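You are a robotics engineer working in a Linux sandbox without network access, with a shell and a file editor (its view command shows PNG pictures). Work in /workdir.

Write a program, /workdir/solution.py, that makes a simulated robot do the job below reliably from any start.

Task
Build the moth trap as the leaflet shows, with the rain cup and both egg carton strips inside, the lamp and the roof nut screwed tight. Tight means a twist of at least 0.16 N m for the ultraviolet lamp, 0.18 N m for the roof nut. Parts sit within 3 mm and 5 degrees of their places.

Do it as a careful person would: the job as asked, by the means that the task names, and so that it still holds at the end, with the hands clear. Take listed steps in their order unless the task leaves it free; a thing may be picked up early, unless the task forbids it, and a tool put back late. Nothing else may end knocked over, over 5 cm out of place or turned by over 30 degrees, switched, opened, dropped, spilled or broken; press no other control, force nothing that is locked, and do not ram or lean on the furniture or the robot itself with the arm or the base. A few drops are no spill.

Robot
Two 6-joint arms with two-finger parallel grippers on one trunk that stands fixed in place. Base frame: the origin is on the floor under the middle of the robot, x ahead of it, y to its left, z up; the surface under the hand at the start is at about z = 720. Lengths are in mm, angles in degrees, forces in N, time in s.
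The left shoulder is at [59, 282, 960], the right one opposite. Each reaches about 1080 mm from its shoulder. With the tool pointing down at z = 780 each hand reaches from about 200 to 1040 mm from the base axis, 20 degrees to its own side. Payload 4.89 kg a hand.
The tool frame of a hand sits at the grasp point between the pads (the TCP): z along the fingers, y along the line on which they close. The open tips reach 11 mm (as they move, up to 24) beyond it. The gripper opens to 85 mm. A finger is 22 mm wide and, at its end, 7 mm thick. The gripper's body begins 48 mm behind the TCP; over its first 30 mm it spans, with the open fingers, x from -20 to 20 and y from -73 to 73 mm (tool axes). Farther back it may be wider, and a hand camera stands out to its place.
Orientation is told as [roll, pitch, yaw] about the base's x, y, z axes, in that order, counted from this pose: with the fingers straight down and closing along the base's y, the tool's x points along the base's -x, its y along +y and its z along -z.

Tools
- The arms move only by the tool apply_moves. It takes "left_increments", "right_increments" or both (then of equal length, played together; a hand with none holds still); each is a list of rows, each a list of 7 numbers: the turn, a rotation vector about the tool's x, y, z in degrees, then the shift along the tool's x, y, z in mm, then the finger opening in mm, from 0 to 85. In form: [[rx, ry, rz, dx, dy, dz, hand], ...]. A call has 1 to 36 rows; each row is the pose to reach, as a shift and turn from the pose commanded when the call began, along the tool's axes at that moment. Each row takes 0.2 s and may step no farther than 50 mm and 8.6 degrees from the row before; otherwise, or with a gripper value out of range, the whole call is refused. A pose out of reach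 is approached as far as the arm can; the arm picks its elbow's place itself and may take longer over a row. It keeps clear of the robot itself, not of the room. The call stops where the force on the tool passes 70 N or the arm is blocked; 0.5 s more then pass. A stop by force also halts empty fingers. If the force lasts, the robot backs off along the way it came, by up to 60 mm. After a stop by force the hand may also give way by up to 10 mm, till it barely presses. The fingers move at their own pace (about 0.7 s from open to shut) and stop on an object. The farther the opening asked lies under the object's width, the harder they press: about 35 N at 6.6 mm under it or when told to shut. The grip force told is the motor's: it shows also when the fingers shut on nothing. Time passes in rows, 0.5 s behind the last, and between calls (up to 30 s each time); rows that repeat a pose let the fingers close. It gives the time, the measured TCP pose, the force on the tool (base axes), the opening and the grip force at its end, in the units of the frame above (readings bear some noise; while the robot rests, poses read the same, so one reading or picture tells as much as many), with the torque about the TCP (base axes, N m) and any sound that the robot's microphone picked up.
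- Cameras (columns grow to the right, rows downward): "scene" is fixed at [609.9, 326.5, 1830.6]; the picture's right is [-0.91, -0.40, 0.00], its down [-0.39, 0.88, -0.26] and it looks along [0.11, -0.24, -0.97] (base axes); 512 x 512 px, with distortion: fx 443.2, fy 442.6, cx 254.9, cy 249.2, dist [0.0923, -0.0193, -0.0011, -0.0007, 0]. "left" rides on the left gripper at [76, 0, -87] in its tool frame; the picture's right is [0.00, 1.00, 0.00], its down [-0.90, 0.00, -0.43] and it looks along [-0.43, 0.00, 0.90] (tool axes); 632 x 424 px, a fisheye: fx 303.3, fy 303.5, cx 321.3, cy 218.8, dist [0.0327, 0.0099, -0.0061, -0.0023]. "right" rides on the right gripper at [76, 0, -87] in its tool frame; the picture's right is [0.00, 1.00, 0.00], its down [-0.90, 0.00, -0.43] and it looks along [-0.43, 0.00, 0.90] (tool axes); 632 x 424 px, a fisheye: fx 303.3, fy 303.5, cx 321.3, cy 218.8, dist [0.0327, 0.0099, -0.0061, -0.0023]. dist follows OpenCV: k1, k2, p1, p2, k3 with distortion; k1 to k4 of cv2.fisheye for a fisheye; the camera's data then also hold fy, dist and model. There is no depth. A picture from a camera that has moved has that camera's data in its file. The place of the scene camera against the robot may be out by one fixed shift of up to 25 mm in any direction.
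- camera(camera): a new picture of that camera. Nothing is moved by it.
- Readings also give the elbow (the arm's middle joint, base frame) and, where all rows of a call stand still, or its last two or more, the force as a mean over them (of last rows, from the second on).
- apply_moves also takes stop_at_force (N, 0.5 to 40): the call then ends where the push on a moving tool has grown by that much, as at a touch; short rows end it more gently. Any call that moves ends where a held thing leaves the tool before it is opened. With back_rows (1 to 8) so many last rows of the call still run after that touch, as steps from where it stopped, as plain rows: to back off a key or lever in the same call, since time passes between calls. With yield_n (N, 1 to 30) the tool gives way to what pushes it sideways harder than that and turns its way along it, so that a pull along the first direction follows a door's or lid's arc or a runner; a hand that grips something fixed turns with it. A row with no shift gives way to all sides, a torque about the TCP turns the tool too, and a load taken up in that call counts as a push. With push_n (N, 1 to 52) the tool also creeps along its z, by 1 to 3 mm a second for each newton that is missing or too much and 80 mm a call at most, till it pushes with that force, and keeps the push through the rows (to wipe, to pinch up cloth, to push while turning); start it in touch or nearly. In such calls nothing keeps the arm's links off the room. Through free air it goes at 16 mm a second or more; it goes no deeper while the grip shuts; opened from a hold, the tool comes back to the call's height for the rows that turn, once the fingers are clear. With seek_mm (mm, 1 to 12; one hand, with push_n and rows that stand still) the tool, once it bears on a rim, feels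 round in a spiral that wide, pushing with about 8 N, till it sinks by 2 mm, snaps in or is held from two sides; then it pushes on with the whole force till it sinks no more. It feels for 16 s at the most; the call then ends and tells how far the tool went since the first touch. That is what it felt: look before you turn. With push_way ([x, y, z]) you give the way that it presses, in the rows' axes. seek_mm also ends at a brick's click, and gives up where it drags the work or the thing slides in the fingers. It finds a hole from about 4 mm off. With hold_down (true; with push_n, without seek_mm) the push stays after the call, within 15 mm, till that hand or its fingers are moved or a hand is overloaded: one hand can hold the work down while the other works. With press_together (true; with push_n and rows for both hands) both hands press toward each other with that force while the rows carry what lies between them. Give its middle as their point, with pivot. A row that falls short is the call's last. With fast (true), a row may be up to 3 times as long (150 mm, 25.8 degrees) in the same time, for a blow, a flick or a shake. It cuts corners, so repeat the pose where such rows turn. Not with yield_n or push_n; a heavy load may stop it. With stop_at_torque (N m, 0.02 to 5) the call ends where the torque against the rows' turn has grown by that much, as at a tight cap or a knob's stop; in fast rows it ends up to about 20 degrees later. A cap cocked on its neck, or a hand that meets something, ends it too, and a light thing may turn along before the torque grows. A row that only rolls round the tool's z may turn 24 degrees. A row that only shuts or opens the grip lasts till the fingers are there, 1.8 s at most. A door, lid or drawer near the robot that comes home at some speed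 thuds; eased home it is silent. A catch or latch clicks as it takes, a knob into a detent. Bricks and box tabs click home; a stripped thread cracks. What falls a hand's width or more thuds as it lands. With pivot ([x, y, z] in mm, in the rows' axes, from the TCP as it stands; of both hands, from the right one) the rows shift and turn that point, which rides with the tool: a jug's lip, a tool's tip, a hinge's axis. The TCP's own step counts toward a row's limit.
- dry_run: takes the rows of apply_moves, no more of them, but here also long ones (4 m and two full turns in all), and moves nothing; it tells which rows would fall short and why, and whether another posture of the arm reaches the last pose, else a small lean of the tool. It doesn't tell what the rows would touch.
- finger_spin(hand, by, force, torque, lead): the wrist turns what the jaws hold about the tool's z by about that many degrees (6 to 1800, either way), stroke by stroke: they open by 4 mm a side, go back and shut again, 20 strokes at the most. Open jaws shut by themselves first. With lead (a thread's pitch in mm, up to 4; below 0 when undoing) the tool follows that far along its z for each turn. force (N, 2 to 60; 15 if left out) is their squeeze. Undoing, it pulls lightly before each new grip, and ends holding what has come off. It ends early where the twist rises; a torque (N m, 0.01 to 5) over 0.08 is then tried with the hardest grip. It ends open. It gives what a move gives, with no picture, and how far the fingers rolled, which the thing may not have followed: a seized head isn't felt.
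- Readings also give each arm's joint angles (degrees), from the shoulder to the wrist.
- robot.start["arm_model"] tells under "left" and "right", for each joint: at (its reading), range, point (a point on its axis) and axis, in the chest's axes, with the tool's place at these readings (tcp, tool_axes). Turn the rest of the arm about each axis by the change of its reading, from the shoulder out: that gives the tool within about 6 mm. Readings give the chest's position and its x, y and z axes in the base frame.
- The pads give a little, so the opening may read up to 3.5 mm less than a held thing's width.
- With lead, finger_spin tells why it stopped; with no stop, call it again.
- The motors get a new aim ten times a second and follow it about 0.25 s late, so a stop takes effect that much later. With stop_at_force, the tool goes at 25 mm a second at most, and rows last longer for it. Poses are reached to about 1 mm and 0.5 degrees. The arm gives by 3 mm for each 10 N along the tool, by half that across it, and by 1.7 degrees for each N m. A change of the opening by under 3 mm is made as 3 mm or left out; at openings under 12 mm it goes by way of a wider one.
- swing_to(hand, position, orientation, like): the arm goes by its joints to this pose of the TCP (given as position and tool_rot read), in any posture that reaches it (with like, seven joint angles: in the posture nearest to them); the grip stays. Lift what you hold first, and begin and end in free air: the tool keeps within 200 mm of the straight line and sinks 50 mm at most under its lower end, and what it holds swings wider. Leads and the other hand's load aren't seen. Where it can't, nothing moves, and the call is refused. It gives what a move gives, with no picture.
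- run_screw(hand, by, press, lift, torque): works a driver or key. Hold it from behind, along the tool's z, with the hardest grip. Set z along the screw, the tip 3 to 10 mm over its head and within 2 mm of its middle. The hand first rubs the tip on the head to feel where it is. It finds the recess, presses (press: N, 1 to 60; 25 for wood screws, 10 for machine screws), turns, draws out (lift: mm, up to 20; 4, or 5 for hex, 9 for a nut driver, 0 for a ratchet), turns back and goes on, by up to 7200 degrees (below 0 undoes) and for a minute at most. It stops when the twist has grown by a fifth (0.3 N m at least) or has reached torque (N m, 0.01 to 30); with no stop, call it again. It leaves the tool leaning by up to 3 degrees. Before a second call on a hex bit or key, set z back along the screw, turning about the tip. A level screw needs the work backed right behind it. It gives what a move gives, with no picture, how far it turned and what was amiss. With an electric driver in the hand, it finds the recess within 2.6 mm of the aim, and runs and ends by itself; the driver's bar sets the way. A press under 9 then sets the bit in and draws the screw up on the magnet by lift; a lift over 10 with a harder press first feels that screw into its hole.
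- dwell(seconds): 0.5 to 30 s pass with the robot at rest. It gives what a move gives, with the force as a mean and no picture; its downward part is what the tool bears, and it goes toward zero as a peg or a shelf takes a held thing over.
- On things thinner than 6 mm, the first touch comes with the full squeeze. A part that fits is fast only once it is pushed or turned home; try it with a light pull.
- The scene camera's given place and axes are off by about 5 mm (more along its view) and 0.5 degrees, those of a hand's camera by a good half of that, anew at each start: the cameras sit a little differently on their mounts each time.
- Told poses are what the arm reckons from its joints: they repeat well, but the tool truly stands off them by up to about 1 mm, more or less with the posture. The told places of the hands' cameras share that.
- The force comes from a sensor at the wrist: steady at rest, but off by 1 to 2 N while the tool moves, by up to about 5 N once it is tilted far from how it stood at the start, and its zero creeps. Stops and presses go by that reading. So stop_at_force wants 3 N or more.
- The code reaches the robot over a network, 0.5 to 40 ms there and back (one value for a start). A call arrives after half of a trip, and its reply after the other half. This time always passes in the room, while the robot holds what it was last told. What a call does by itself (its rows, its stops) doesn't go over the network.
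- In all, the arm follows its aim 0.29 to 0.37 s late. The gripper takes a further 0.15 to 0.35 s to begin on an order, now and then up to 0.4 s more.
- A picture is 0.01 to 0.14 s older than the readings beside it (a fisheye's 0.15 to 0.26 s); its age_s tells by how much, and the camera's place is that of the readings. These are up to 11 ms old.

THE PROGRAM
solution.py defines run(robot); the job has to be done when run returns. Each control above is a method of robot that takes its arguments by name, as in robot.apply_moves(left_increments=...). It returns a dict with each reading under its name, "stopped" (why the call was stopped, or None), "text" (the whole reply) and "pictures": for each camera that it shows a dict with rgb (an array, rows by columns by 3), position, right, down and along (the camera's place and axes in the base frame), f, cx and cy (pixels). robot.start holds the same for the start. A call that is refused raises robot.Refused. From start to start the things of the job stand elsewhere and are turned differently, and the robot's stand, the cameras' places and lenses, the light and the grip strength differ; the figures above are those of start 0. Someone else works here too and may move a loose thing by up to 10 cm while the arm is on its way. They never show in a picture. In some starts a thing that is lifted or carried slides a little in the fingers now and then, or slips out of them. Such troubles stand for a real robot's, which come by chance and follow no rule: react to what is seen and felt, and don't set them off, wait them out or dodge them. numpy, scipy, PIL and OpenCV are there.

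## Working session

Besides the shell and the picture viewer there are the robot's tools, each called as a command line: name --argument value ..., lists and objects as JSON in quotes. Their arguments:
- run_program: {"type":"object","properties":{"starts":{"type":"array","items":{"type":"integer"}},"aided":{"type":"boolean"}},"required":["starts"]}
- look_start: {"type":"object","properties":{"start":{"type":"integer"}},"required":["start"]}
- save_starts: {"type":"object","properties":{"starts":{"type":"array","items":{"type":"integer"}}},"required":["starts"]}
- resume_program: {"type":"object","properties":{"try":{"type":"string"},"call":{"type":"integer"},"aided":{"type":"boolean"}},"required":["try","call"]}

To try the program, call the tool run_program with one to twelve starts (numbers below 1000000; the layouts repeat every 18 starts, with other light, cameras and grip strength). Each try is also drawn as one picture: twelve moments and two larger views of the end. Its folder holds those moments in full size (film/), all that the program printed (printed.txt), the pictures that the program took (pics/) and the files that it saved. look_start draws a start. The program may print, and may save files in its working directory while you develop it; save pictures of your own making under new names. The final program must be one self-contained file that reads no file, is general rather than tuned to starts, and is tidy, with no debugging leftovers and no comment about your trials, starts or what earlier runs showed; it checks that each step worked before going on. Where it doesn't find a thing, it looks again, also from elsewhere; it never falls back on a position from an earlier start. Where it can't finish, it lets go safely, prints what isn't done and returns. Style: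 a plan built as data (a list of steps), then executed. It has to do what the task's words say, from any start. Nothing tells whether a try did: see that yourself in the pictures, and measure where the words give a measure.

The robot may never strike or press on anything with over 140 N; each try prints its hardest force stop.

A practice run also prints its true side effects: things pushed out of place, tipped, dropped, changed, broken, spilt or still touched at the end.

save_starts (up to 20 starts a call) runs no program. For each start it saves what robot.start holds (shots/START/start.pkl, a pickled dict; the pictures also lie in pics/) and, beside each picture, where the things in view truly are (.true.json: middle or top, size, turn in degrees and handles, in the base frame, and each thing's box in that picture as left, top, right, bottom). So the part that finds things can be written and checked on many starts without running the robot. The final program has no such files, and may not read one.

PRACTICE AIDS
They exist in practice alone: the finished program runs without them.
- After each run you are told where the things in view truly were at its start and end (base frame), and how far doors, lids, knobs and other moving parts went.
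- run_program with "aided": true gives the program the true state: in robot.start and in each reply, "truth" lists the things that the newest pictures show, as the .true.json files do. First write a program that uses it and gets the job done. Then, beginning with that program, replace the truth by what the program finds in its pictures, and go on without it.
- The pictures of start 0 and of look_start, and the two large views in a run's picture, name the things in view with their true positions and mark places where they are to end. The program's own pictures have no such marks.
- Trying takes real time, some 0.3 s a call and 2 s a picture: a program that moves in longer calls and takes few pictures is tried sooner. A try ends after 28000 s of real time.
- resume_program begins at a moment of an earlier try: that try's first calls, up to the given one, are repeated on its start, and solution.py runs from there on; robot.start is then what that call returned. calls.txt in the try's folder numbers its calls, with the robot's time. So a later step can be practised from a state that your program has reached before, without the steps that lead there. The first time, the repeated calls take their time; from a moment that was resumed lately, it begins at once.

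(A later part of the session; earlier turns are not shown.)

```bash
cd /workdir; cat pm.py; awk '{print $1, $2, $NF}' runs/056_start100/calls.txt | sed -n '135,215p' | tr '\n' ';'; head -3 runs/056_start100/calls.txt; ls runs/056_start101/film
```

```text
# pm.py dir scale cols call... : montage of the pictures that a try took, by call number
import cv2, numpy as np, json, glob, sys
d='runs/'+sys.argv[1]
calls=[int(l.split()[0]) for l in open(d+'/calls.txt') if l.split()[-1]=='camera']
files=sorted(f for f in glob.glob(d+'/pics/*.png') if '/000_' not in f)
assert len(calls)==len(files),(len(calls),len(files))
by=dict(zip(calls,files))
if __name__=='__main__':
    ims=[]
    for n in map(int,sys.argv[4:]):
        im=cv2.imread(by[n]); im=cv2.resize(im,None,fx=float(sys.argv[2]),fy=float(sys.argv[2]),interpolation=cv2.INTER_AREA); cv2.putText(im,str(n),(5,20),0,.7,(0,255,255),2); ims.append(im)
    c=int(sys.argv[3])
    while len(ims)%c: ims.append(0*ims[0])
    cv2.imwrite('v/m.png',np.vstack([np.hstack(ims[i:i+c]) for i in range(0,len(ims),c)]))
135 295.1 apply_moves;136 296.7 apply_moves;137 298.9 apply_moves;138 298.9 camera;139 301.6 apply_moves;140 301.6 camera;141 306.1 apply_moves;142 306.1 camera;143 317.0 apply_moves;144 318.2 apply_moves;145 318.2 camera;146 319.6 apply_moves;147 320.8 apply_moves;148 320.8 camera;149 321.9 apply_moves;150 325.0 apply_moves;151 326.4 apply_moves;152 326.4 camera;153 328.5 apply_moves;154 330.2 apply_moves;155 336.4 apply_moves;156 337.8 apply_moves;157 337.8 camera;158 339.2 apply_moves;159 342.9 apply_moves;160 342.9 camera;161 344.2 apply_moves;162 347.2 apply_moves;163 348.8 apply_moves;164 349.9 apply_moves;165 352.1 apply_moves;166 353.4 apply_moves;167 354.4 apply_moves;168 357.7 apply_moves;169 359.2 apply_moves;170 361.2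 apply_moves;171 361.2 camera;172 363.1 apply_moves;173 364.4 apply_moves;174 364.4 camera;175 366.5 apply_moves;176 370.4 apply_moves;177 374.0 apply_moves;178 375.5 apply_moves;179 375.5 camera;180 377.0 apply_moves;181 378.2 apply_moves;182 378.2 camera;183 379.4 apply_moves;184 382.4 apply_moves;185 384.1 apply_moves;186 384.1 camera;187 386.9 apply_moves;188 388.4 apply_moves;189 390.4 apply_moves;190 392.4 apply_moves;191 395.8 apply_moves;192 399.2 apply_moves;193 400.5 apply_moves;194 400.5 camera;195 401.8 apply_moves;196 403.1 apply_moves;197 403.1 camera;198 404.2 apply_moves;199 407.4 apply_moves;200 407.4 camera;201 408.7 apply_moves;202 410.0 apply_moves;203 410.0 camera;204 411.1 apply_moves;205 414.2 apply_moves;206 416.3 apply_moves;207 416.3 camera;208 418.3 apply_moves;209 420.0 apply_moves;210 422.4 apply_moves;211 422.4 camera;212 423.9 apply_moves;213 426.6 apply_moves;214 428.0 apply_moves;215 428.0 camera;1 1.1 s apply_moves
2 2.1 s apply_moves
3 2.1 s camera
00_0s.png
01_25s.png
02_77s.png
03_106s.png
04_143s.png
05_182s.png
06_242s.png
07_307s.png
08_437s.png
09_545s.png
10_676s.png
11_912s.png
```

View /workdir/runs/056_start101/film.png

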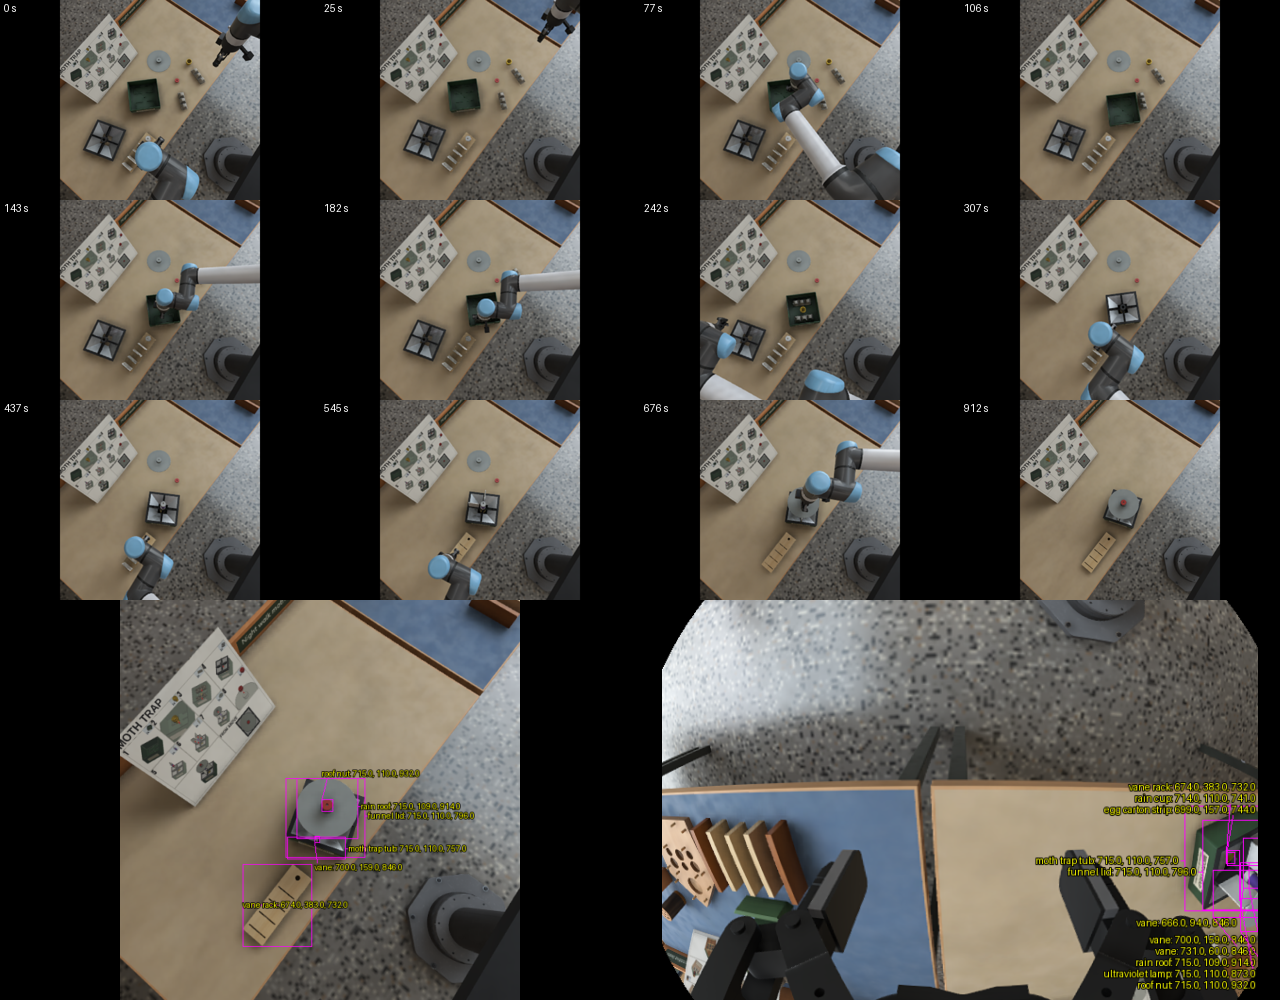

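```bash
cd /workdir && md5sum solution.py && ls runs | tail -14 && cat runs/056_start100/printed.txt | head -60 && wc -l runs/056_start100/calls.txt && sed -n 190,240p runs/056_start100/calls.txt | cut -c1-200
```

```text
e5f73469ea791fa14155a796f955316b  solution.py
055_start61
055_start83
056_start100
056_start101
056_start102
056_start103
056_start92
056_start93
056_start94
056_start95
056_start96
056_start97
056_start98
056_start99
lay egg carton strip 2 in its fence: the egg carton strip slipped out of the fingers
press the funnel lid on: the funnel lid does not sit in its place
press the funnel lid on: the funnel lid is caught on something
press the funnel lid on: the funnel lid is caught on something
press the funnel lid on: the funnel lid is caught on something
press the funnel lid on: the funnel lid is caught on something
press the funnel lid on: the funnel lid is caught on something
press the funnel lid on: the funnel lid is caught on something
press the funnel lid on: the funnel lid is caught on something
press the funnel lid on: the funnel lid is caught on something
Not done: press the funnel lid on; screw the lamp in tight; stand vane 1 in its slot; stand vane 2 in its slot; stand vane 3 in its slot; stand vane 4 in its slot; put the roof on; screw the roof nut on tight
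384 runs/056_start100/calls.txt
190 392.4 s apply_moves
191 395.8 s apply_moves
192 399.2 s apply_moves
193 400.5 s apply_moves
194 400.5 s camera
195 401.8 s apply_moves
196 403.1 s apply_moves
197 403.1 s camera
198 404.2 s apply_moves
199 407.4 s apply_moves
200 407.4 s camera
201 408.7 s apply_moves
202 410.0 s apply_moves
203 410.0 s camera
204 411.1 s apply_moves
205 414.2 s apply_moves
206 416.3 s apply_moves
207 416.3 s camera
208 418.3 s apply_moves
209 420.0 s apply_moves
210 422.4 s apply_moves
211 422.4 s camera
212 423.9 s apply_moves
213 426.6 s apply_moves
214 428.0 s apply_moves
215 428.0 s camera
216 429.3 s apply_moves
217 437.1 s apply_moves
218 441.6 s apply_moves
219 444.1 s apply_moves
220 446.1 s apply_moves
221 447.8 s apply_moves
222 447.8 s camera
223 449.0 s apply_moves
224 450.3 s apply_moves
225 450.3 s camera
226 452.1 s apply_moves
227 452.1 s camera
228 453.9 s apply_moves
229 455.9 s apply_moves
230 455.9 s camera
231 458.6 s apply_moves
232 458.6 s camera
233 463.0 s apply_moves
234 463.0 s camera
235 488.9 s apply_moves
236 490.2 s apply_moves
237 490.2 s camera
238 492.0 s apply_moves
239 494.6 s apply_moves
240 496.9 s apply_moves
```

```bash
cd /workdir && cat src/p6*.py
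```

```text
# ---------------------------------------------------------------- the steps of the job

def workable(bench, pose, reach):
    """Whether a tub at this pose is near enough to the shoulders of the arms that will bring these kinds of parts."""
    def distance(hand, place):
        return math.hypot(*(place[:2, 3] - hand.shoulder[:2]))
    return all(distance(min(bench.hands, key=lambda hand: distance(hand, part.pose)), pose) <= most
               for shape, most in reach.items() for part in bench.loose(shape))


def swept(tub, goal):
    """The tub at stations along its way to the goal."""
    way, swing = (goal - tub.pose)[:3, 3], wrap(yaw_of(goal) - yaw_of(tub.pose))
    return [Part(TUB, shift(*(share * way)) @ tub.pose @ turn(z=share * swing)) for share in (0.25, 0.5, 0.75, 1)]


def building_spot(bench, tub, reach):
    """A workable spot for the tub, with the least to be cleared away; and what that is."""
    others = [part for part in bench.besides(tub) if not part.fitted]
    patches = [footprint(part.shape.half, part.pose) for part in others]
    points, firsts = np.vstack(patches), np.cumsum([0] + [len(patch) for patch in patches[:-1]])
    penalty = np.array([{RACK: 1e6, VANE: 1e6, LAMP: 1e6, LID: 300, ROOF: 140}.get(part.shape, 100) for part in others])
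    least, best = 1e6, None
    for x, y, swing in lattice((685, 880), (-235, 170), (-45, 45), spacing=15):
        goal = upright(x, y, tub.pose[2, 3], yaw_of(tub.pose) + swing)
        if not workable(bench, goal, reach) or bench.on_table(footprint(TUB.half, goal)).min() < 15:
            continue
        distances = [level_distance(TUB.half, carried(inverse(station.pose), points)) for station in swept(tub, goal)]
        room = np.minimum.reduceat(np.min(distances, axis=0), firsts)
        final_room = np.minimum.reduceat(distances[-1], firsts)
        blocked = (room < 6) | (final_room < 14)
        cost = penalty @ blocked + 0.15 * apart(goal, tub.pose) + 0.25 * abs(swing) - final_room[~blocked].min(initial=40)
        if cost < least:
            least, best = cost, (goal, [part for part, block in zip(others, blocked) if block])
    if not best:
        raise Trouble('there is no room for the tub within reach')
    return best


def draw_tub_near(bench, reach):
    """Slides the tub to where the arms can work on it, clearing its way first."""
    tub = bench.find(TUB) if not bench.fitted(TUB) else bench.fitted(TUB)[0]
    tub.fitted = True
    for _ in range(3):
        if workable(bench, shift(-3) @ tub.pose, reach):
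            return
        goal, in_the_way = building_spot(bench, tub, reach)
        for part in in_the_way:
            set_aside(bench, part, swept(tub, goal))
        hand = take(bench, tub, grips(TUB.grip, (0,)), Goal([goal]))
        if not hand:
            raise Trouble('the tub cannot be gripped')
        start = tub.pose
        goal, in_the_way = building_spot(bench, tub, reach)
        if not in_the_way:
            hand.move(goal @ inverse(hand.grasp), 5, stop_at_force=20)
        end = standing(tub.pose, start[2, 3])
        let_go(hand, tub)
        tub.pose = start
        bench.shift_part(tub, end)
    raise Trouble('the tub does not come within reach')


def find_fences(bench):
    """Looks into the tub to tell which way its fences run."""
    tub = bench.fitted(TUB)[0]
    hand = min(bench.hands, key=lambda hand: hand.posture(tool_pose(*tub.pose[:3, 3], 0))[0])
    hand.opening, views = 85, []
    for yaw in (20, -60):
        bench.travel(hand, hand.drawn_in(tool_pose(*tub.pose[:2, 3], bench.table + 150, yaw * hand.sign)))
        views.append(hand.look())
        bench.follow(views[-1], tub)
    ways = [fit(views, FENCES, tub.pose @ turn(z=yaw), STANDING * [0.01, 0.01, 1, 1, 1, 0.01], 2.5) for yaw in (0, 90)]
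    tub.pose = tub.pose @ turn(z=90 * (ways[1].support > ways[0].support))


@dataclass
class Seat:
    """A place in the trap."""
    shape: Shape                # the kind of part that goes there
    base: Shape                 # the part that takes it
    pose: np.ndarray            # in that part's frame
    socket: Socket
    headroom: float             # how far over this pose the part is clear of the trap
    reach: dict                 # what draw_tub_near must see to first
    blind: bool = False         # the part hides the base from the hand that holds it
    pitch: float = 0            # of its thread
    twist: float = 0            # in N m, to which it is tightened


def goal_of(bench, seat):
    return Goal(likenesses(seat.shape, bench.fitted(seat.base)[0].pose @ seat.pose), seat.headroom)


def measure_base(bench, hand, seat, tool):
    """Measures the base from two sides, with the hand turned as at this pose at the seat."""
    base = bench.fitted(seat.base)[0]
    tool = inverse(base.pose) @ tool
    high = bench.look_down_on(hand, base, shift(z=seat.headroom + 50 * seat.blind) @ base.pose @ tool)
    if bench.follow(high, base) > 15:
        raise Trouble(f'the {base.shape.name} has been moved')
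    bench.travel(hand, shift(z=seat.headroom) @ base.pose @ tool)
    if not seat.blind:
        hand.sink(shift(z=seat.socket.rim + seat.socket.slack + 8) @ base.pose @ tool)
    if not bench.refine([high, bench.look(hand)], base):
        raise Lost(base, 'is not where it was')


def check_trap_stays(bench, hand, tool):
    """Looks past a wide load at the side of the trap, which must be where it was measured."""
    part = (bench.fitted(LID) or bench.fitted(TUB))[0]
    found = fit([bench.look_down_on(hand, part, tool, 190)], part.shape, part.pose, NEAR, 5, bench.besides(part))
    if found.expected > 25 and found.support < 0.4:
        raise Lost(part, 'is not where it was')


def fetch(bench, seat):
    """Picks up a part for the seat; gives the hand."""
    part = bench.find(seat.shape)
    options = grips(part.grip, (0, -8, 8, -16, 16) if seat.shape in (CUP, LID, ROOF) else (0,))
    if not choose_grip(bench, part, options, goal_of(bench, seat)) and part.shape is not VANE:
        set_aside(bench, part)
    choice = choose_grip(bench, part, options, goal_of(bench, seat))
    if not choice:
        raise Lost(part, 'cannot be gripped')
    hand, grip = choice
    if seat.blind:
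        hand.opening = 85
        measure_base(bench, hand, seat, best_pose(bench, hand, part, inverse(grip), goal_of(bench, seat))[1] @ grip)
    if not take(bench, part, options, goal_of(bench, seat), [hand]):
        raise Trouble(f'the {part.shape.name} has moved out of reach')
    lift(hand, 30)
    return hand


def line_up(bench, hand, seat):
    """Holds the load over the seat; gives the pose that it is to end in."""
    base = bench.fitted(seat.base)[0]
    least, home = best_pose(bench, hand, hand.load, hand.grasp, goal_of(bench, seat))
    if least == math.inf:
        raise Trouble(f'the {hand.load.shape.name} cannot be brought to its place')
    place, tool = inverse(base.pose) @ home, home @ inverse(hand.grasp)
    if seat.blind:
        check_trap_stays(bench, hand, shift(z=seat.headroom) @ tool)
        bench.travel(hand, shift(z=seat.socket.rim + 16) @ tool)
        bench.look(hand)
    else:
        measure_base(bench, hand, seat, tool)
    return base.pose @ place


def screw_home(hand, seat):
    """Starts the thread under a light push, then spins the part until the wrist feels the twist."""
    part, start, hand.load = hand.load, hand.pose, None
    length = 360 * seat.socket.inside / seat.pitch
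    for _ in range(3):
        for _ in range(5):
            hand.play([hand.pose @ turn(z=angle) for angle in (8, 16, 24, 24)], push_n=6)
        rolled, tight = 120, False
        while rolled < length + 360 and not tight:
            text = hand.call('finger_spin', hand=hand.side, by=1080, force=20, torque=seat.twist, lead=seat.pitch)['text']
            rolled += max([90] + [abs(float(angle)) for angle in re.findall(r'rolled: (-?\d+(?:\.\d+)?)', text)[:1]])
            tight = 'rose' in text
        if tight and rolled > 0.4 * length:
            return
        if tight:                   # it has jammed askew
            hand.call('finger_spin', hand=hand.side, by=-rolled, force=40, lead=-seat.pitch)
        hand.set_opening(part.grip.opening)
        hand.go(start)
        hand.set_opening(part.grip.width - part.grip.squeeze)
    hand.load = part
    raise Trouble(f'the {part.shape.name} does not come tight')


def confirm(bench, hand, part):
    """Checks in pictures that the part, which was felt to go home, sits there now that the hand has let go."""
    views, hand.opening = [hand.look()], 85
    guesses = [turn(*tip) for tip in [(0, 0)] + ring(2, 4)] + [shift(*aside, 3) for aside in ring(5, 4)]
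    for height, aside, limit in ((60, 70 * (part.shape is VANE), 3), (0, 110, 6)):
        views.append(bench.look_down_on(hand, part, shift(z=height) @ hand.pose, aside))
        found = max((fit(views, part.shape, part.pose @ guess, LOOSE, 3.5, bench.besides(part)) for guess in guesses),
                    key=lambda f: f.score)
        x, y, z = Part(part.shape, found.pose).middle - part.middle
        in_place = math.hypot(x, y, max(z, 0)) < limit and tilt_of(found.pose) < limit + 1     # it cannot be under its seat
        if in_place and found.good:
            return
    if not in_place or found.support < part.shape.proof - 0.15:
        part.fitted, part.fallen = False, True
        raise Lost(part, 'does not sit in its place')


def install(bench, seat):
    """Fetches a part, fits it into its seat and checks that it sits there."""
    draw_tub_near(bench, seat.reach)
    hand = fetch(bench, seat)
    part, home = hand.load, line_up(bench, hand, seat)
    feel_in(hand, seat.socket, home)
    if seat.pitch:
        screw_home(hand, seat)
    let_go(hand, part)
    part.pose, part.fitted = home, True
    if not seat.pitch:
        confirm(bench, hand, part)
```

```bash
cd /workdir && ls runs/056_start100/pics | sed -n 1,400p | grep png | tr '\n' ' ' | cut -c1-3000; echo; sed -n 160,190p runs/056_start100/calls.txt | tr '\n' ';'; cat pm.py
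```

```text
000_left.png 000_right.png 000_scene.png 003_left.png 007_left.png 010_left.png 015_left.png 020_right.png 023_right.png 026_right.png 028_right.png 032_right.png 035_right.png 040_right.png 051_left.png 053_left.png 060_right.png 063_right.png 070_right.png 075_right.png 078_right.png 084_right.png 087_right.png 091_right.png 094_right.png 099_right.png 104_right.png 107_right.png 113_right.png 116_right.png 119_right.png 122_right.png 127_right.png 137_left.png 139_left.png 142_left.png 146_left.png 159_left.png 165_left.png 167_left.png 170_left.png 173_left.png 176_left.png 181_left.png 186_left.png 190_left.png 202_left.png 205_left.png 210_right.png 213_right.png 218_right.png 226_left.png 230_left.png 233_left.png 236_left.png 240_left.png 244_left.png 249_left.png 256_left.png 260_left.png 262_left.png 265_left.png 267_left.png 269_left.png 273_left.png 285_left.png 288_left.png 290_left.png 294_left.png 306_left.png 308_left.png 311_left.png 314_left.png 327_left.png 329_left.png 331_left.png 335_left.png 347_left.png 349_left.png 351_left.png 355_left.png 367_left.png 369_left.png 371_left.png 375_left.png 388_left.png 390_left.png 392_left.png 396_left.png 408_left.png 410_left.png 412_left.png 416_left.png 

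160 342.9 s camera;161 344.2 s apply_moves;162 347.2 s apply_moves;163 348.8 s apply_moves;164 349.9 s apply_moves;165 352.1 s apply_moves;166 353.4 s apply_moves;167 354.4 s apply_moves;168 357.7 s apply_moves;169 359.2 s apply_moves;170 361.2 s apply_moves;171 361.2 s camera;172 363.1 s apply_moves;173 364.4 s apply_moves;174 364.4 s camera;175 366.5 s apply_moves;176 370.4 s apply_moves;177 374.0 s apply_moves;178 375.5 s apply_moves;179 375.5 s camera;180 377.0 s apply_moves;181 378.2 s apply_moves;182 378.2 s camera;183 379.4 s apply_moves;184 382.4 s apply_moves;185 384.1 s apply_moves;186 384.1 s camera;187 386.9 s apply_moves;188 388.4 s apply_moves;189 390.4 s apply_moves;190 392.4 s apply_moves;# pm.py dir scale cols call... : montage of the pictures that a try took, by call number
import cv2, numpy as np, json, glob, sys
d='runs/'+sys.argv[1]
calls=[int(l.split()[0]) for l in open(d+'/calls.txt') if l.split()[-1]=='camera']
files=sorted(f for f in glob.glob(d+'/pics/*.png') if '/000_' not in f)
assert len(calls)==len(files),(len(calls),len(files))
by=dict(zip(calls,files))
if __name__=='__main__':
    ims=[]
    for n in map(int,sys.argv[4:]):
        im=cv2.imread(by[n]); im=cv2.resize(im,None,fx=float(sys.argv[2]),fy=float(sys.argv[2]),interpolation=cv2.INTER_AREA); cv2.putText(im,str(n),(5,20),0,.7,(0,255,255),2); ims.append(im)
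    c=int(sys.argv[3])
    while len(ims)%c: ims.append(0*ims[0])
    cv2.imwrite('v/m.png',np.vstack([np.hstack(ims[i:i+c]) for i in range(0,len(ims),c)]))
```

```bash
cd /workdir && cat src/p7*.py && cat src/p5*.py
```

```text
# ---------------------------------------------------------------- the plan

ATTEMPTS = 9


def make_plan():
    """The steps of the job in the leaflet's order: what is done, the function that does it, and its arguments."""
    within = {CUP: 880, STRIP: 845}
    on_top = {LID: 860, LAMP: 850, VANE: 785, ROOF: 866, NUT: 866}
    cup = Seat(CUP, TUB, shift(z=4), Socket(16, force=8), 90, within)
    strips = [Seat(STRIP, TUB, shift(0, y, 4), Socket(5, inside=2.5), 90, within) for y in (50, -50)]
    lid = Seat(LID, TUB, shift(z=48), Socket(15, inside=2.5, force=38, feel=False), 45, on_top, blind=True)
    lamp = Seat(LAMP, LID, shift(z=44), Socket(12, inside=10.5), 45, {}, pitch=3, twist=0.24)
    vanes = [Seat(VANE, LID, turn(z=angle) @ shift(51.5, 0, 30), Socket(16, force=13, slack=21, thin=True), 160, {})
             for angle in (0, 90, 180, 270)]
    roof = Seat(ROOF, LAMP, shift(z=92), Socket(30), 45, {}, blind=True)
    nut = Seat(NUT, ROOF, shift(z=20), Socket(10, inside=8.5), 30, {}, pitch=1, twist=0.26)
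    return [
        ('find the parts', Bench.survey),
        ('bring the tub within reach', draw_tub_near, within),
        ('find its fences', find_fences),
        ('set the rain cup on its peg', install, cup),
        *[(f'lay egg carton strip {number} in its fence', install, seat) for number, seat in enumerate(strips, 1)],
        ('press the funnel lid on', install, lid),
        ('screw the lamp in tight', install, lamp),
        *[(f'stand vane {number} in its slot', install, seat) for number, seat in enumerate(vanes, 1)],
        ('put the roof on', install, roof),
        ('screw the roof nut on tight', install, nut),
    ]


def empty_hand(bench, hand):
    """Takes the hand up from wherever it was stopped, and puts down what it holds."""
    if hand.grip_force > 4 and (not hand.load or hand.load.shape is TUB):
        hand.load = None
        hand.set_opening(min(85, hand.gap + 10))
    height = bench.clear_level(hand, hand.pose[None, :3, 3]) - hand.pose[2, 3]
    if height > 0:
        hand.rise(height, 10)
    if hand.load:
        put_down(bench, hand, resting_place(bench, hand.load))


def recover(bench):
    """After trouble: empties the hands and looks for what is lost."""
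    for hand in bench.hands:
        empty_hand(bench, hand)
    for part in [part for part in bench.parts if part.lost or part.fallen]:
        retrieve(bench, part)


def withdraw(bench):
    """Takes both hands, empty, clear of the work."""
    for hand in bench.hands:
        empty_hand(bench, hand)
        hand.opening = 85
        bench.cruise(hand, tool_pose(480, 500 * hand.sign, 1050, 0))


def unload(bench):
    """Takes what a hand holds back to where it came from, lowers it until it touches and lets it go."""
    for hand in [hand for hand in bench.hands if hand.load]:
        bench.travel(hand, shift(z=30) @ hand.source)
        hand.move(shift(z=-8) @ hand.source, 2, stop_at_force=4)
        let_go(hand, hand.load)


def carry_out(bench, step, remedy):
    """Does one step, trying again after the remedy if there is trouble; tells whether it was done."""
    words, action, *arguments = step
    for attempt in range(ATTEMPTS):
        try:
            if attempt:
                remedy(bench)
            action(bench, *arguments)
            return True
        except (Trouble, ValueError, IndexError) as trouble:
            print(f'{words}: {trouble}')
    return False


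def run(robot):
    bench, plan = Bench(robot), make_plan()
    while plan and carry_out(bench, plan[0], recover):
        plan.pop(0)
    last = ('take the hands clear', withdraw)
    if not carry_out(bench, last, unload):
        plan.append(last)
    print('Not done: ' + '; '.join(step[0] for step in plan) if plan else 'The moth trap is built.')


# ---------------------------------------------------------------- picking up and putting down

HIGH_LOOK, LOW_LOOK = 110, 32       # how far over the grip the hand stops to look
SPIRAL = [0.65 * k ** 0.5 * np.array([math.cos(2.4 * k), math.sin(2.4 * k)]) for k in range(16)]


def grips(grip, leans):
    """Tool poses, in the part's frame, at which the fingers can shut on it."""
    def height(lean):           # of the pads' middle, with their lowest corner as high as the tips should be
        return grip.tips + 11 * (abs(math.sin(math.radians(lean))) + abs(math.cos(math.radians(lean))))
    return [turn(z=yaw) @ tool_pose(0, offset, height(lean), 0, lean) @ shift(z=11 - tip_reach(grip.width))
            for lean in leans for yaw in grip.yaws for offset in grip.offsets]


def likenesses(shape, pose):
    """The poses in which the part would look the same."""
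    return [pose @ turn(z=yaw) for yaw in np.arange(0, 360, shape.period or 30)]


def effort(bench, hand, part, tool, headroom, opening=None):
    """How awkward it is to bring the hand down to this pose; infinite where it cannot be done.
    Until the part is gripped, some room is kept in reserve."""
    reserve = 0 if hand.load is part else 3
    if -tool[2, 2] < math.cos(math.radians(MOST_LEAN + 3 - reserve)) or not hand.reaches(shift(z=headroom) @ tool, reserve):
        return math.inf
    points = gripper_points(part.grip.opening if opening is None else opening)
    if carried(tool, points[points[:, 2] < -15])[:, 2].min() < bench.table + 5 + reserve:
        return math.inf
    points = np.vstack([carried(tool, points)] + [hand.underside(tool)] * (tilt_of(tool) > 20))
    room = room_around(points, bench.besides(part))
    if room < 1 + reserve * (not part.fallen):
        return math.inf
    return 0.04 * abs(hand.posture(tool)[1]) + 0.5 * tilt_of(tool) + 0.01 * tilt_of(tool) ** 2 + 2 * max(0, 16 - room)


@dataclass
class Goal:
    """Where a part may be put."""
    poses: list
    headroom: float = 45        # from how far over them the part comes down


def best_pose(bench, hand, part, grasp, goal):
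    """The least effort with which the part, so held, can be put at the goal, and its pose then."""
    efforts = [effort(bench, hand, part, pose @ inverse(grasp), goal.headroom) for pose in goal.poses]
    return min(efforts), goal.poses[int(np.argmin(efforts))]


def choose_grip(bench, part, options, goal, hands=None):
    """The hand and the grip that suit best both for taking the part and for putting it at the goal."""
    ways = sorted(((effort(bench, hand, part, part.pose @ grip, HIGH_LOOK), index, hand, grip)
                   for hand in hands or bench.hands for index, grip in enumerate(options)), key=lambda way: way[:2])
    least, best = math.inf, None
    for taking, _, hand, grip in ways:
        if taking < least:
            total = taking + best_pose(bench, hand, part, inverse(grip), goal)[0]
            if total < least:
                least, best = total, (hand, grip)
    return best


def approach(bench, hand, part, grip):
    """Brings the open hand down round the part, measuring it on the way; tells whether it kept its place."""
    hand.opening = 85
    high = bench.look_down_on(hand, part, shift(z=HIGH_LOOK) @ part.pose @ grip, 70 * (part.shape is VANE))
    if bench.follow(high, part) > 15:
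        return False
    hand.opening = max(part.grip.opening, 50)
    bench.travel(hand, shift(z=LOW_LOOK + 16 * (part.shape is TUB)) @ part.pose @ grip)
    if not bench.refine([high, bench.look(hand)], part):
        return False
    hand.opening = part.grip.opening
    hand.go(shift(z=LOW_LOOK) @ part.pose @ grip)
    hand.move(part.pose @ grip, 3, stop_at_force=6)
    if np.linalg.norm((hand.pose - part.pose @ grip)[:3, 3]) > 3:
        raise Trouble(f'the fingers do not get round the {part.shape.name}')
    return True


def shut_on(bench, hand, part, grip):
    """Shuts the fingers on the part, which they centre and square, and notes how it sits."""
    hold = part.grip
    for extra in (0, 3, 6):         # farther only if they hardly press
        hand.set_opening(max(0, hold.width - hold.squeeze - extra))
        if hand.grip_force > 10:
            break
    if abs(hand.gap - hold.width) > min(3.7, 0.6 * hold.width):
        raise Lost(part, 'is not between the fingers')
    view = hand.look()
    squared = standing(view.tool @ inverse(grip), part.pose[2, 3])
    along = upright(0, 0, 0, yaw_of(view.tool))[:3, 0]
    part.pose = shift(*along * (along @ (part.pose - squared)[:3, 3])) @ squared
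    seen = fit([view], part.shape, part.pose, SLID, 3.5, bench.besides(part)).pose
    part.origin = part.pose
    hand.note_load(part, view.tool, seen)


def let_go(hand, part):
    hand.load = None
    hand.set_opening(max(part.grip.opening, min(85, hand.gap + 3.5)))
    if part.grip is VANE.grip:
        hand.set_opening(6)         # the pads stand it upright if it leans in its slot
    hand.go(shift(z=LOW_LOOK + 10) @ hand.pose, 8)


def take(bench, part, options, goal, hands=None):
    """Shuts a hand on the part and gives that hand; None if no grip suits."""
    for _ in range(4):
        choice = choose_grip(bench, part, options, goal, hands)
        if not choice:
            return None
        hand, grip = choice
        if approach(bench, hand, part, grip):
            shut_on(bench, hand, part, grip)
            return hand
    raise Trouble(f'the {part.shape.name} does not keep still')


def lift(hand, height):
    hand.go(shift(z=height) @ hand.pose, 5, stop_at_force=40)


def hold_at(hand, pose, step=20.0):
    """Brings the load to this pose."""
    hand.go(pose @ inverse(hand.grasp), step)


def free_spots(bench, part, patch, keep_clear=(), roomy=32):
    """Clear spots of the table for a patch of points, near the part and within easy reach; best first."""
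    spots = lattice((580, 940), (-560, 620), (bench.table, bench.table), spacing=15)
    points = spots[:, None] + patch
    others = bench.besides(part) + list(keep_clear)
    gaps = [level_distance(other.shape.half, carried(inverse(other.pose), points)).min(1) for other in others]
    clearances = [gap - 0.15 * other.shape.height for gap, other in zip(gaps, others)]
    room = np.min([bench.on_table(points).min(1) + 10] + clearances, axis=0)
    hand = bench.holder(part) or bench.nearest_hand(part.pose)
    reach = np.linalg.norm((spots - hand.shoulder)[:, :2], axis=1)
    cost = 0.1 * np.linalg.norm(spots - part.middle, axis=1) + 2 * (reach - 850).clip(0) + 3 * (roomy - room).clip(0)
    cost += sum(10 * (150 - gap).clip(0) for gap, other in zip(gaps, others) if other.lost)     # it may now stand there
    cost[(room < 11) | (reach > 895)] = math.inf
    best = []
    while len(best) < 10 and cost.min() < math.inf:
        best.append(shift(*spots[cost.argmin()]))
        cost[np.linalg.norm(spots - best[-1][:3, 3], axis=1) < 70] = math.inf
    if not best:
        raise Trouble(f'there is no room for the {part.shape.name}')
    return best


def resting_place(bench, part, keep_clear=()):
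    """Where a loose part can stand: a vane in an empty slot of the rack, any other on the table."""
    if part.shape is VANE:
        slots = [bench.loose(RACK)[0].pose @ shift(0, y, VANE.stands) for y in RACK_SLOTS]
        vanes = [other for other in bench.besides(part) if other.shape is VANE]
        return Goal([pose for slot in slots for pose in likenesses(VANE, slot) if all(apart(slot, v.pose) > 20 for v in vanes)], 60)
    if part.fallen:
        spots = free_spots(bench, part, footprint((np.linalg.norm(part.shape.half),), np.eye(4)), roomy=50)
        return Goal([spot @ turn(z=yaw) for spot in spots for yaw in range(0, 360, 30)])
    heading, hand = turn(z=yaw_of(part.pose)), bench.holder(part)
    spots = free_spots(bench, part, footprint(part.shape.half, heading), keep_clear)
    goals = [Goal(likenesses(part.shape, spot @ heading)) for spot in spots]
    return next((goal for goal in goals if hand and best_pose(bench, hand, part, hand.grasp, goal)[0] < math.inf), goals[0])


def ring(radius, count):
    return [(radius * math.cos(a), radius * math.sin(a)) for a in np.arange(count) * 2 * np.pi / count]


def lower(hand, home, force):
    """Lowers the load until it meets this force; gives how far it then is over its home."""
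    hand.move(shift(z=-7 - 0.3 * force) @ home @ inverse(hand.grasp), 1.0, stop_at_force=force)
    return hand.load.pose[2, 3] - home[2, 3]


@dataclass
class Socket:
    """How a part goes into its place.  The heights are counted from where it ends."""
    rim: float                  # at which it would rest on the rim
    inside: float = 4           # under which it is past the rim
    force: float = 5            # that takes it there
    slack: float = 4            # how far it may slide in the fingers unseen
    feel: bool = True           # it can be set on the rim without tipping in the fingers
    thin: bool = False          # the rim is so thin that it must be laid across it


def over_rim(hand, socket, home):
    """A pose near home from which the load cannot go in."""
    if socket.thin:
        turned = [home @ turn(z=angle) for angle in (-25, 25)]
        return min(turned, key=lambda pose: abs(hand.posture(pose @ inverse(hand.grasp))[1]))
    return shift(*(5 * (home if hand.load.shape is VANE else hand.pose)[:3, 1])) @ home


def feel_in(hand, socket, home):
    """Lowers the load past the rim.  If it stops too high, a touch on the rim tells whether it has slid
    in the fingers, and then it is tried round about."""
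    hold_at(hand, shift(z=socket.rim + socket.slack + 2) @ home)
    if lower(hand, home, socket.force) < socket.inside:
        return
    if socket.feel:
        hand.rise(socket.rim + 6, 3)
        beside = over_rim(hand, socket, home)
        hold_at(hand, shift(z=hand.load.pose[2, 3] - beside[2, 3]) @ beside)
        hand.note_slide(lower(hand, beside, 4) + (beside - home)[2, 3] - socket.rim)
        for offset in SPIRAL:
            hand.rise(max(3, socket.rim + 3 - (hand.load.pose - home)[2, 3]), 2)
            hold_at(hand, shift(z=socket.rim + 3) @ home @ shift(*offset))
            if lower(hand, home @ shift(*offset), socket.force) < socket.inside:
                return
    raise Trouble(f'the {hand.load.shape.name} does not go into its place')


def rack_vane(bench, hand, slot):
    """Lowers the held vane, one corner first, into a slot of the rack; gives the vane's pose there."""
    rack, cant = bench.loose(RACK)[0], shift(z=2) @ turn(y=4)
    if slot[2, 2] < 0:
        slot, hand.grasp = slot @ END_FOR_END, hand.grasp @ END_FOR_END
    slot = inverse(rack.pose) @ slot
    bench.travel(hand, shift(z=45) @ rack.pose @ slot @ cant @ inverse(hand.grasp))
    view = hand.look()
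    if hand.load.fallen:
        held = max((fit([view], VANE, view.tool @ hand.grasp, LOOSE / 2, span) for span in (5, 8)), key=lambda f: f.score)
        if held.support > 0.8:
            hand.grasp = inverse(view.tool) @ held.pose
    view.held = Part(VANE, view.tool @ hand.grasp)
    bench.measure_rack([view])
    feel_in(hand, Socket(RACK.height - VANE.stands, inside=7, force=6, slack=22), rack.pose @ slot @ cant)
    return rack.pose @ slot


def put_down(bench, hand, goal):
    """Puts the load at the goal, on the table or in the rack, or else where it came from; and lets it go."""
    part = hand.load
    least, spot = best_pose(bench, hand, part, hand.grasp, goal)
    if least == math.inf:
        spot = hand.source @ hand.grasp
    if part.shape is VANE and tilt_of(spot) < 1:
        spot = rack_vane(bench, hand, spot)
    else:
        bench.travel(hand, shift(z=20) @ spot @ inverse(hand.grasp))
        bench.look(hand)
        hand.move(shift(z=-8) @ spot @ inverse(hand.grasp), 1.0, stop_at_force=4)
    let_go(hand, part)
    part.pose, part.lost = spot, part.fallen
    if spot[2, 2] > 0.999:
        part.origin = spot


def set_aside(bench, part, keep_clear=()):
    """Moves a loose part to a clear spot within easy reach."""
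    hand = take(bench, part, grips(part.grip, (0, -8, 8, -16, 16, -24, 24)), resting_place(bench, part, keep_clear))
    if not hand:
        if part.shape in (CUP, STRIP, NUT):
            drag_out(bench, part)
        raise Lost(part, 'cannot be gripped')
    lift(hand, 20)
    put_down(bench, hand, resting_place(bench, part, keep_clear))
    bench.follow(hand.look(), part)


# ---------------------------------------------------------------- picking up what has fallen

def settle(bench, part):
    """Makes the pose of a fallen part level, and sets it on the table, where it nearly is so."""
    normal, middle = part.pose[:3, 1] * np.sign(part.pose[2, 1]), part.middle
    if part.shape is VANE and normal[2] > math.cos(math.radians(3)):
        part.pose = shift(*middle) @ turn(*np.degrees(np.cross(normal, [0, 0, 1]))) @ shift(*-middle) @ part.pose
    if part.bottom < bench.table + 3:
        part.pose = shift(z=bench.table - part.bottom) @ part.pose


def upwards(part, tool, height):
    """A step of the tool that gains this height.  At a strip it first keeps off the foot, where the cones are wider."""
    axis = part.pose[:3, 2] * (part.grip is BY_ANY_CONE)
    level, slant = axis * [1, 1, 0], max(0, -axis[2] - max(0, tool[:3, 2] @ axis))
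    return [0, 0, height] + min(height, 30) * slant * level / max(level @ level, 0.1)


def clear_of_floor(part, grip):
    """The grip, raised until the finger tips stay over what the part lies on."""
    tool = part.pose @ grip
    floor = part.bottom + 2
    if part.shape is VANE:
        floor = max(part.bottom + 0.5, (tool @ shift(z=tip_reach(part.grip.width) - 11))[2, 3] - 5)
    lack = max(0, floor - carried(tool, finger_tips(part.grip.width))[:, 2].min())
    return inverse(part.pose) @ shift(*upwards(part, tool, lack)) @ tool


def backed_off(part, grip, height):
    """The tool on its way to a fallen part: so far back from the grip, square to the line on which the fingers close.
    At a lying cone the fingers come down beyond its narrow end, and then slide onto it."""
    tool = part.pose @ clear_of_floor(part, grip)
    way = upwards(part, tool, height) + part.pose[:3, 2] * [13, 13, 0] * (part.grip is BY_ANY_CONE and height > 0)
    return shift(*(way - (way @ tool[:3, 1]) * tool[:3, 1])) @ tool


def worth_trying(bench, part, grip, margin):
    """Whether the hand can come down to this grip with this margin, and has not failed there before."""
    tool = part.pose @ grip
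    if -tool[2, 2] < math.cos(math.radians(MOST_LEAN)) or abs(tool[2, 1]) > 0.53:
        return False
    if any(np.linalg.norm((tool - old)[:3, 2:] * [60, 1]) < 15 and abs(tool[:3, 1] @ old[:3, 1]) > 0.94 for old in part.failed):
        return False
    way = [backed_off(part, grip, height) for height in (0, 2, 10, 20, 30)]
    clouds = (gripper_points(part.grip.opening, spacing) for spacing in (11, 4))    # a wall may pass between coarse points
    return all(room_around(np.vstack([carried(pose, cloud) for pose in way]), bench.besides(part)) > margin for cloud in clouds)


def grips_as_it_lies(part):
    """The grips by which a fallen part can be stood up."""
    if part.shape is STRIP and part.pose[2, 2] < -0.65:     # its foot covers the cones
        return []
    if part.shape in (LID, ROOF):       # by the round hub
        options = grips(replace(part.grip, yaws=Grip.yaws), range(-32, 33, 8))
    else:
        options = grips(part.grip, range(-180, 180, 4 if part.shape.period else 8))
    aslant = [grip for grip in options if abs(grip[2, 2]) < 0.8]
    alongs = {VANE: (12, -22), LAMP: (-15, -30, -40, -50, -62)}.get(part.shape, ())
    options += [shift(z=along) @ grip for grip in aslant for along in alongs]
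    return options + [END_FOR_END @ grip for grip in options if part.shape is VANE]


def grips_by_a_corner(part):
    """Grips in which only a corner of the finger tips takes a cone of a lying strip, from above."""
    if part.shape is not STRIP:
        return []
    hold = part.grip
    turns = [tool_pose(0, 0, 0, yaw, lean * sign) for yaw in hold.yaws for sign in (-1, 1) for lean in range(72, 137, 4)]
    return [shift(x, 2 * np.sign(part.pose[2, 1]), hold.tips) @ way @ shift(11 * np.sign(way[2, 0]), 0, -tip_reach(hold.width))
            for x in hold.offsets for way in turns]


def grips_anyhow(part):
    """Grips round the middle of a small part, or across a strip, whichever way it lies."""
    reach = tip_reach(part.grip.width)
    if part.shape is STRIP:
        turns = [turn(x=roll) @ tool_pose(0, 0, 0, yaw, lean)
                 for roll, lean in lattice((0, 345), (-90, 90), spacing=15) for yaw in (0, 180)]
        return [shift(x, 0, 19) @ way @ shift(z=6 + 9 * max(0, -way[2, 2]) - reach) for x in CONES for way in turns]
    return [inverse(part.pose) @ tool_pose(*part.middle, yaw, lean) @ turn(x=side) @ shift(z=8 - reach)
            for yaw, lean, side in lattice((0, 345), (-15, 30), (-30, 30), spacing=15) if part.shape in (CUP, NUT)]


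def set_on_table(bench, part, spot, attitude):
    """The pose in which the part, in this attitude, touches the table with its middle over the spot."""
    pose = spot @ attitude @ shift(z=-part.shape.height / 2)
    return shift(z=bench.table - Part(part.shape, pose).bottom) @ pose


def open_spots(bench, part):
    size = math.hypot(part.shape.height / 2, part.shape.half[0])
    spots = free_spots(bench, part, footprint((size,), np.eye(4)), roomy=70)
    return [spot @ turn(z=yaw) for spot in spots for yaw in range(0, 360, 30)]


def open_place(bench, part):
    """Poses on the open table in which the part lies as it does now."""
    return Goal([set_on_table(bench, part, spot, shift(*-part.pose[:3, 3]) @ part.pose) for spot in open_spots(bench, part)[:36]])


def lying_place(bench, part):
    """Poses on the open table in which the part lies so that it can be stood up."""
    turning = grips(replace(part.grip, yaws=(90, 270), offsets=(0,)), (-54, -36, 36, 54))

    def awkwardness(pose):
        laid = replace(part, pose=pose)
        efforts = [effort(bench, bench.nearest_hand(pose), laid, pose @ clear_of_floor(laid, grip), HIGH_LOOK) for grip in turning]
        return np.minimum(sorted(efforts)[:2], 200).sum()
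    poses = [set_on_table(bench, part, spot, turn(x=tilt)) for spot in open_spots(bench, part) for tilt in (-90, 90)]
    return Goal(sorted(poses, key=awkwardness)[:40])


def reach_fallen(hand, part, grip):
    """Feels down until the open fingers are round a fallen part."""
    stages = ((30, 5, 6), (2 if part.grip is BY_ANY_CONE else 10, 3, 5), (-3 * (part.shape is VANE), 0.7, 4))
    if not all(hand.move(backed_off(part, grip, height), step, stop_at_force=force) for height, step, force in stages):
        if hand.pose[2, 3] > backed_off(part, grip, 8)[2, 3] and hand.grip_force < 0.8:     # else it is wedged between the fingers
            raise Lost(part, 'cannot be reached')
        floor = carried(hand.pose, finger_tips(hand.gap))[:, 2].min()
        if part.shape is VANE and abs(floor - part.bottom) < 4:
            part.pose = shift(z=floor - part.bottom) @ part.pose
        hand.play([shift(z=0.4 + floor - carried(hand.pose, finger_tips(part.grip.width))[:, 2].min()) @ hand.pose] * 2)


def pick_up_fallen(bench, hand, part, grip, views):
    """Measures a fallen part once more from near by, grips it, and lifts it if it is as light as it should be."""
    hand.opening = 85
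    part.failed.append(part.pose @ grip)
    bench.travel(hand, backed_off(part, grip, 70))
    found = fit(views + [hand.look()], part.shape, part.pose, LOOSE, 5, bench.besides(part))
    if not found.good:
        raise Lost(part, 'is not where it was')
    spin = six_of(inverse(part.pose) @ found.pose)[5] * (not part.shape.period)
    part.pose = found.pose @ turn(z=-spin)
    settle(bench, part)
    hand.set_opening(part.grip.opening)
    unloaded = hand.force[2]
    reach_fallen(hand, part, grip)
    hand.set_opening(max(0, part.grip.width - part.grip.squeeze))
    if hand.grip_force < 8 and part.shape is not VANE:      # the fingers may be round a thinner bit of it
        hand.set_opening(max(0, 0.6 * part.grip.width - part.grip.squeeze))
    if hand.grip_force < 8:
        raise Lost(part, 'is not between the fingers')
    hand.note_load(part, hand.pose, part.pose)
    lift(hand, 9)
    if unloaded - hand.force[2] > 5.5:
        hand.go(hand.source, 2)
        let_go(hand, part)
        raise Lost(part, 'is caught on something')
    part.failed.pop()
    lift(hand, 21)


def choose_drag(bench, part):
    """The way out into the open for a part that is hemmed in, and a hand and a pose to draw it along there."""
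    def room(way):
        spots = np.linspace(way / 6, way, 6) + [*part.middle[:2], bench.table]
        return sum(min(room_around(spot[None], bench.besides(part)), bench.on_table(spot) - 40, 70) for spot in spots)

    spots = [part.middle + x * part.pose[:3, 0] for x in (CONES if part.shape is STRIP else [0])]
    touches = [tool_pose(*spot, yaw, lean) @ shift(z=-tip_reach(0))
               for spot in spots for yaw, lean in lattice((0, 345), (-56, 56), spacing=14)]
    ways = sorted(np.pad(ring(90, 16), ((0, 0), (0, 1))), key=room, reverse=True)[:5]
    if part.shape is STRIP and abs(part.pose[2, 2]) < 0.6:      # drawn towards its foot, it rolls upright
        ways.insert(0, part.pose[:3, 2] * [-52, -52, 0])
    turns = len(part.failed) % len(ways)
    for way in ways[turns:] + ways[:turns]:
        choices = [(max(effort(bench, hand, part, shift(*share * way) @ tool, 60, opening=0) for share in (0, 0.5, 1)), hand, tool)
                   for hand in bench.hands for tool in touches]
        least, hand, tool = min(choices, key=lambda choice: choice[0])
        if least < math.inf:
            return way, hand, tool
    raise Lost(part, 'cannot be gripped where it lies')


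def drag_out(bench, part):
    """Presses the shut fingers lightly on a part that cannot be gripped, and draws it out into the open."""
    way, hand, tool = choose_drag(bench, part)
    part.failed.append(tool)
    hand.opening = 0
    bench.travel(hand, shift(z=20 + part.middle[2] - part.bottom) @ tool)
    for share in (0, 1 / 3, 2 / 3):
        hand.move(shift(*share * way) @ shift(z=-12) @ tool, 1.5, stop_at_force=4)
        if not hand.move(shift(*way / 3) @ shift(z=-1) @ hand.pose, 4, stop_at_force=12):
            break
        hand.rise(2)
    hand.rise(30, 8)
    part.pose = shift(*way) @ part.pose


def stand_up(bench, part, views):
    """Stands a fallen part up; where that cannot be done in one move, takes it to where it can."""
    if not part.shape.period:       # round: its x axis is put level
        part.pose = part.pose @ turn(z=math.degrees(math.atan2(-part.pose[2, 0], part.pose[2, 1])))
    settle(bench, part)
    ways = (({VANE: BY_ITS_EDGES, STRIP: BY_ANY_CONE}, grips_as_it_lies, (resting_place, lying_place, open_place)),
            ({STRIP: CROSSWISE}, grips_anyhow, (open_place,)),
            ({STRIP: PINCHED}, grips_by_a_corner, (lying_place, open_place)))
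    for margin, (holds, kind, places) in product((4, 1), ways):
        part.hold = holds.get(part.shape)
        options = [grip for grip in kind(part) if worth_trying(bench, part, grip, margin)]
        raised = [clear_of_floor(part, grip) for grip in options]
        for place in places if options else ():
            goal = place(bench, part)
            goal.poses += [pose @ END_FOR_END for pose in goal.poses if part.shape is VANE]
            choice = choose_grip(bench, part, raised, goal)
            if choice:
                hand, grip = choice
                pick_up_fallen(bench, hand, part, next(plain for plain, high in zip(options, raised) if high is grip), views)
                put_down(bench, hand, goal)
                return
    drag_out(bench, part)


def retrieve(bench, part):
    """Finds a lost part, and sees to it that it stands where it can be taken."""
    if part.shape is VANE:
        bench.measure_rack(bench.look_round(*bench.loose(RACK)[0].middle[:2], 200))
    for _ in range(5):
        views = bench.search(part)
        if not part.fallen:
            return
        for tub in bench.fitted(TUB):
            if part.shape in (CUP, STRIP) and apart(tub.pose, part.pose) < 150:     # it may have been nudged
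                bench.locate(views, tub, *tub.pose[:2, 3])
        part.lost = True
        stand_up(bench, part, views)
    raise Lost(part, 'does not stay upright')
```

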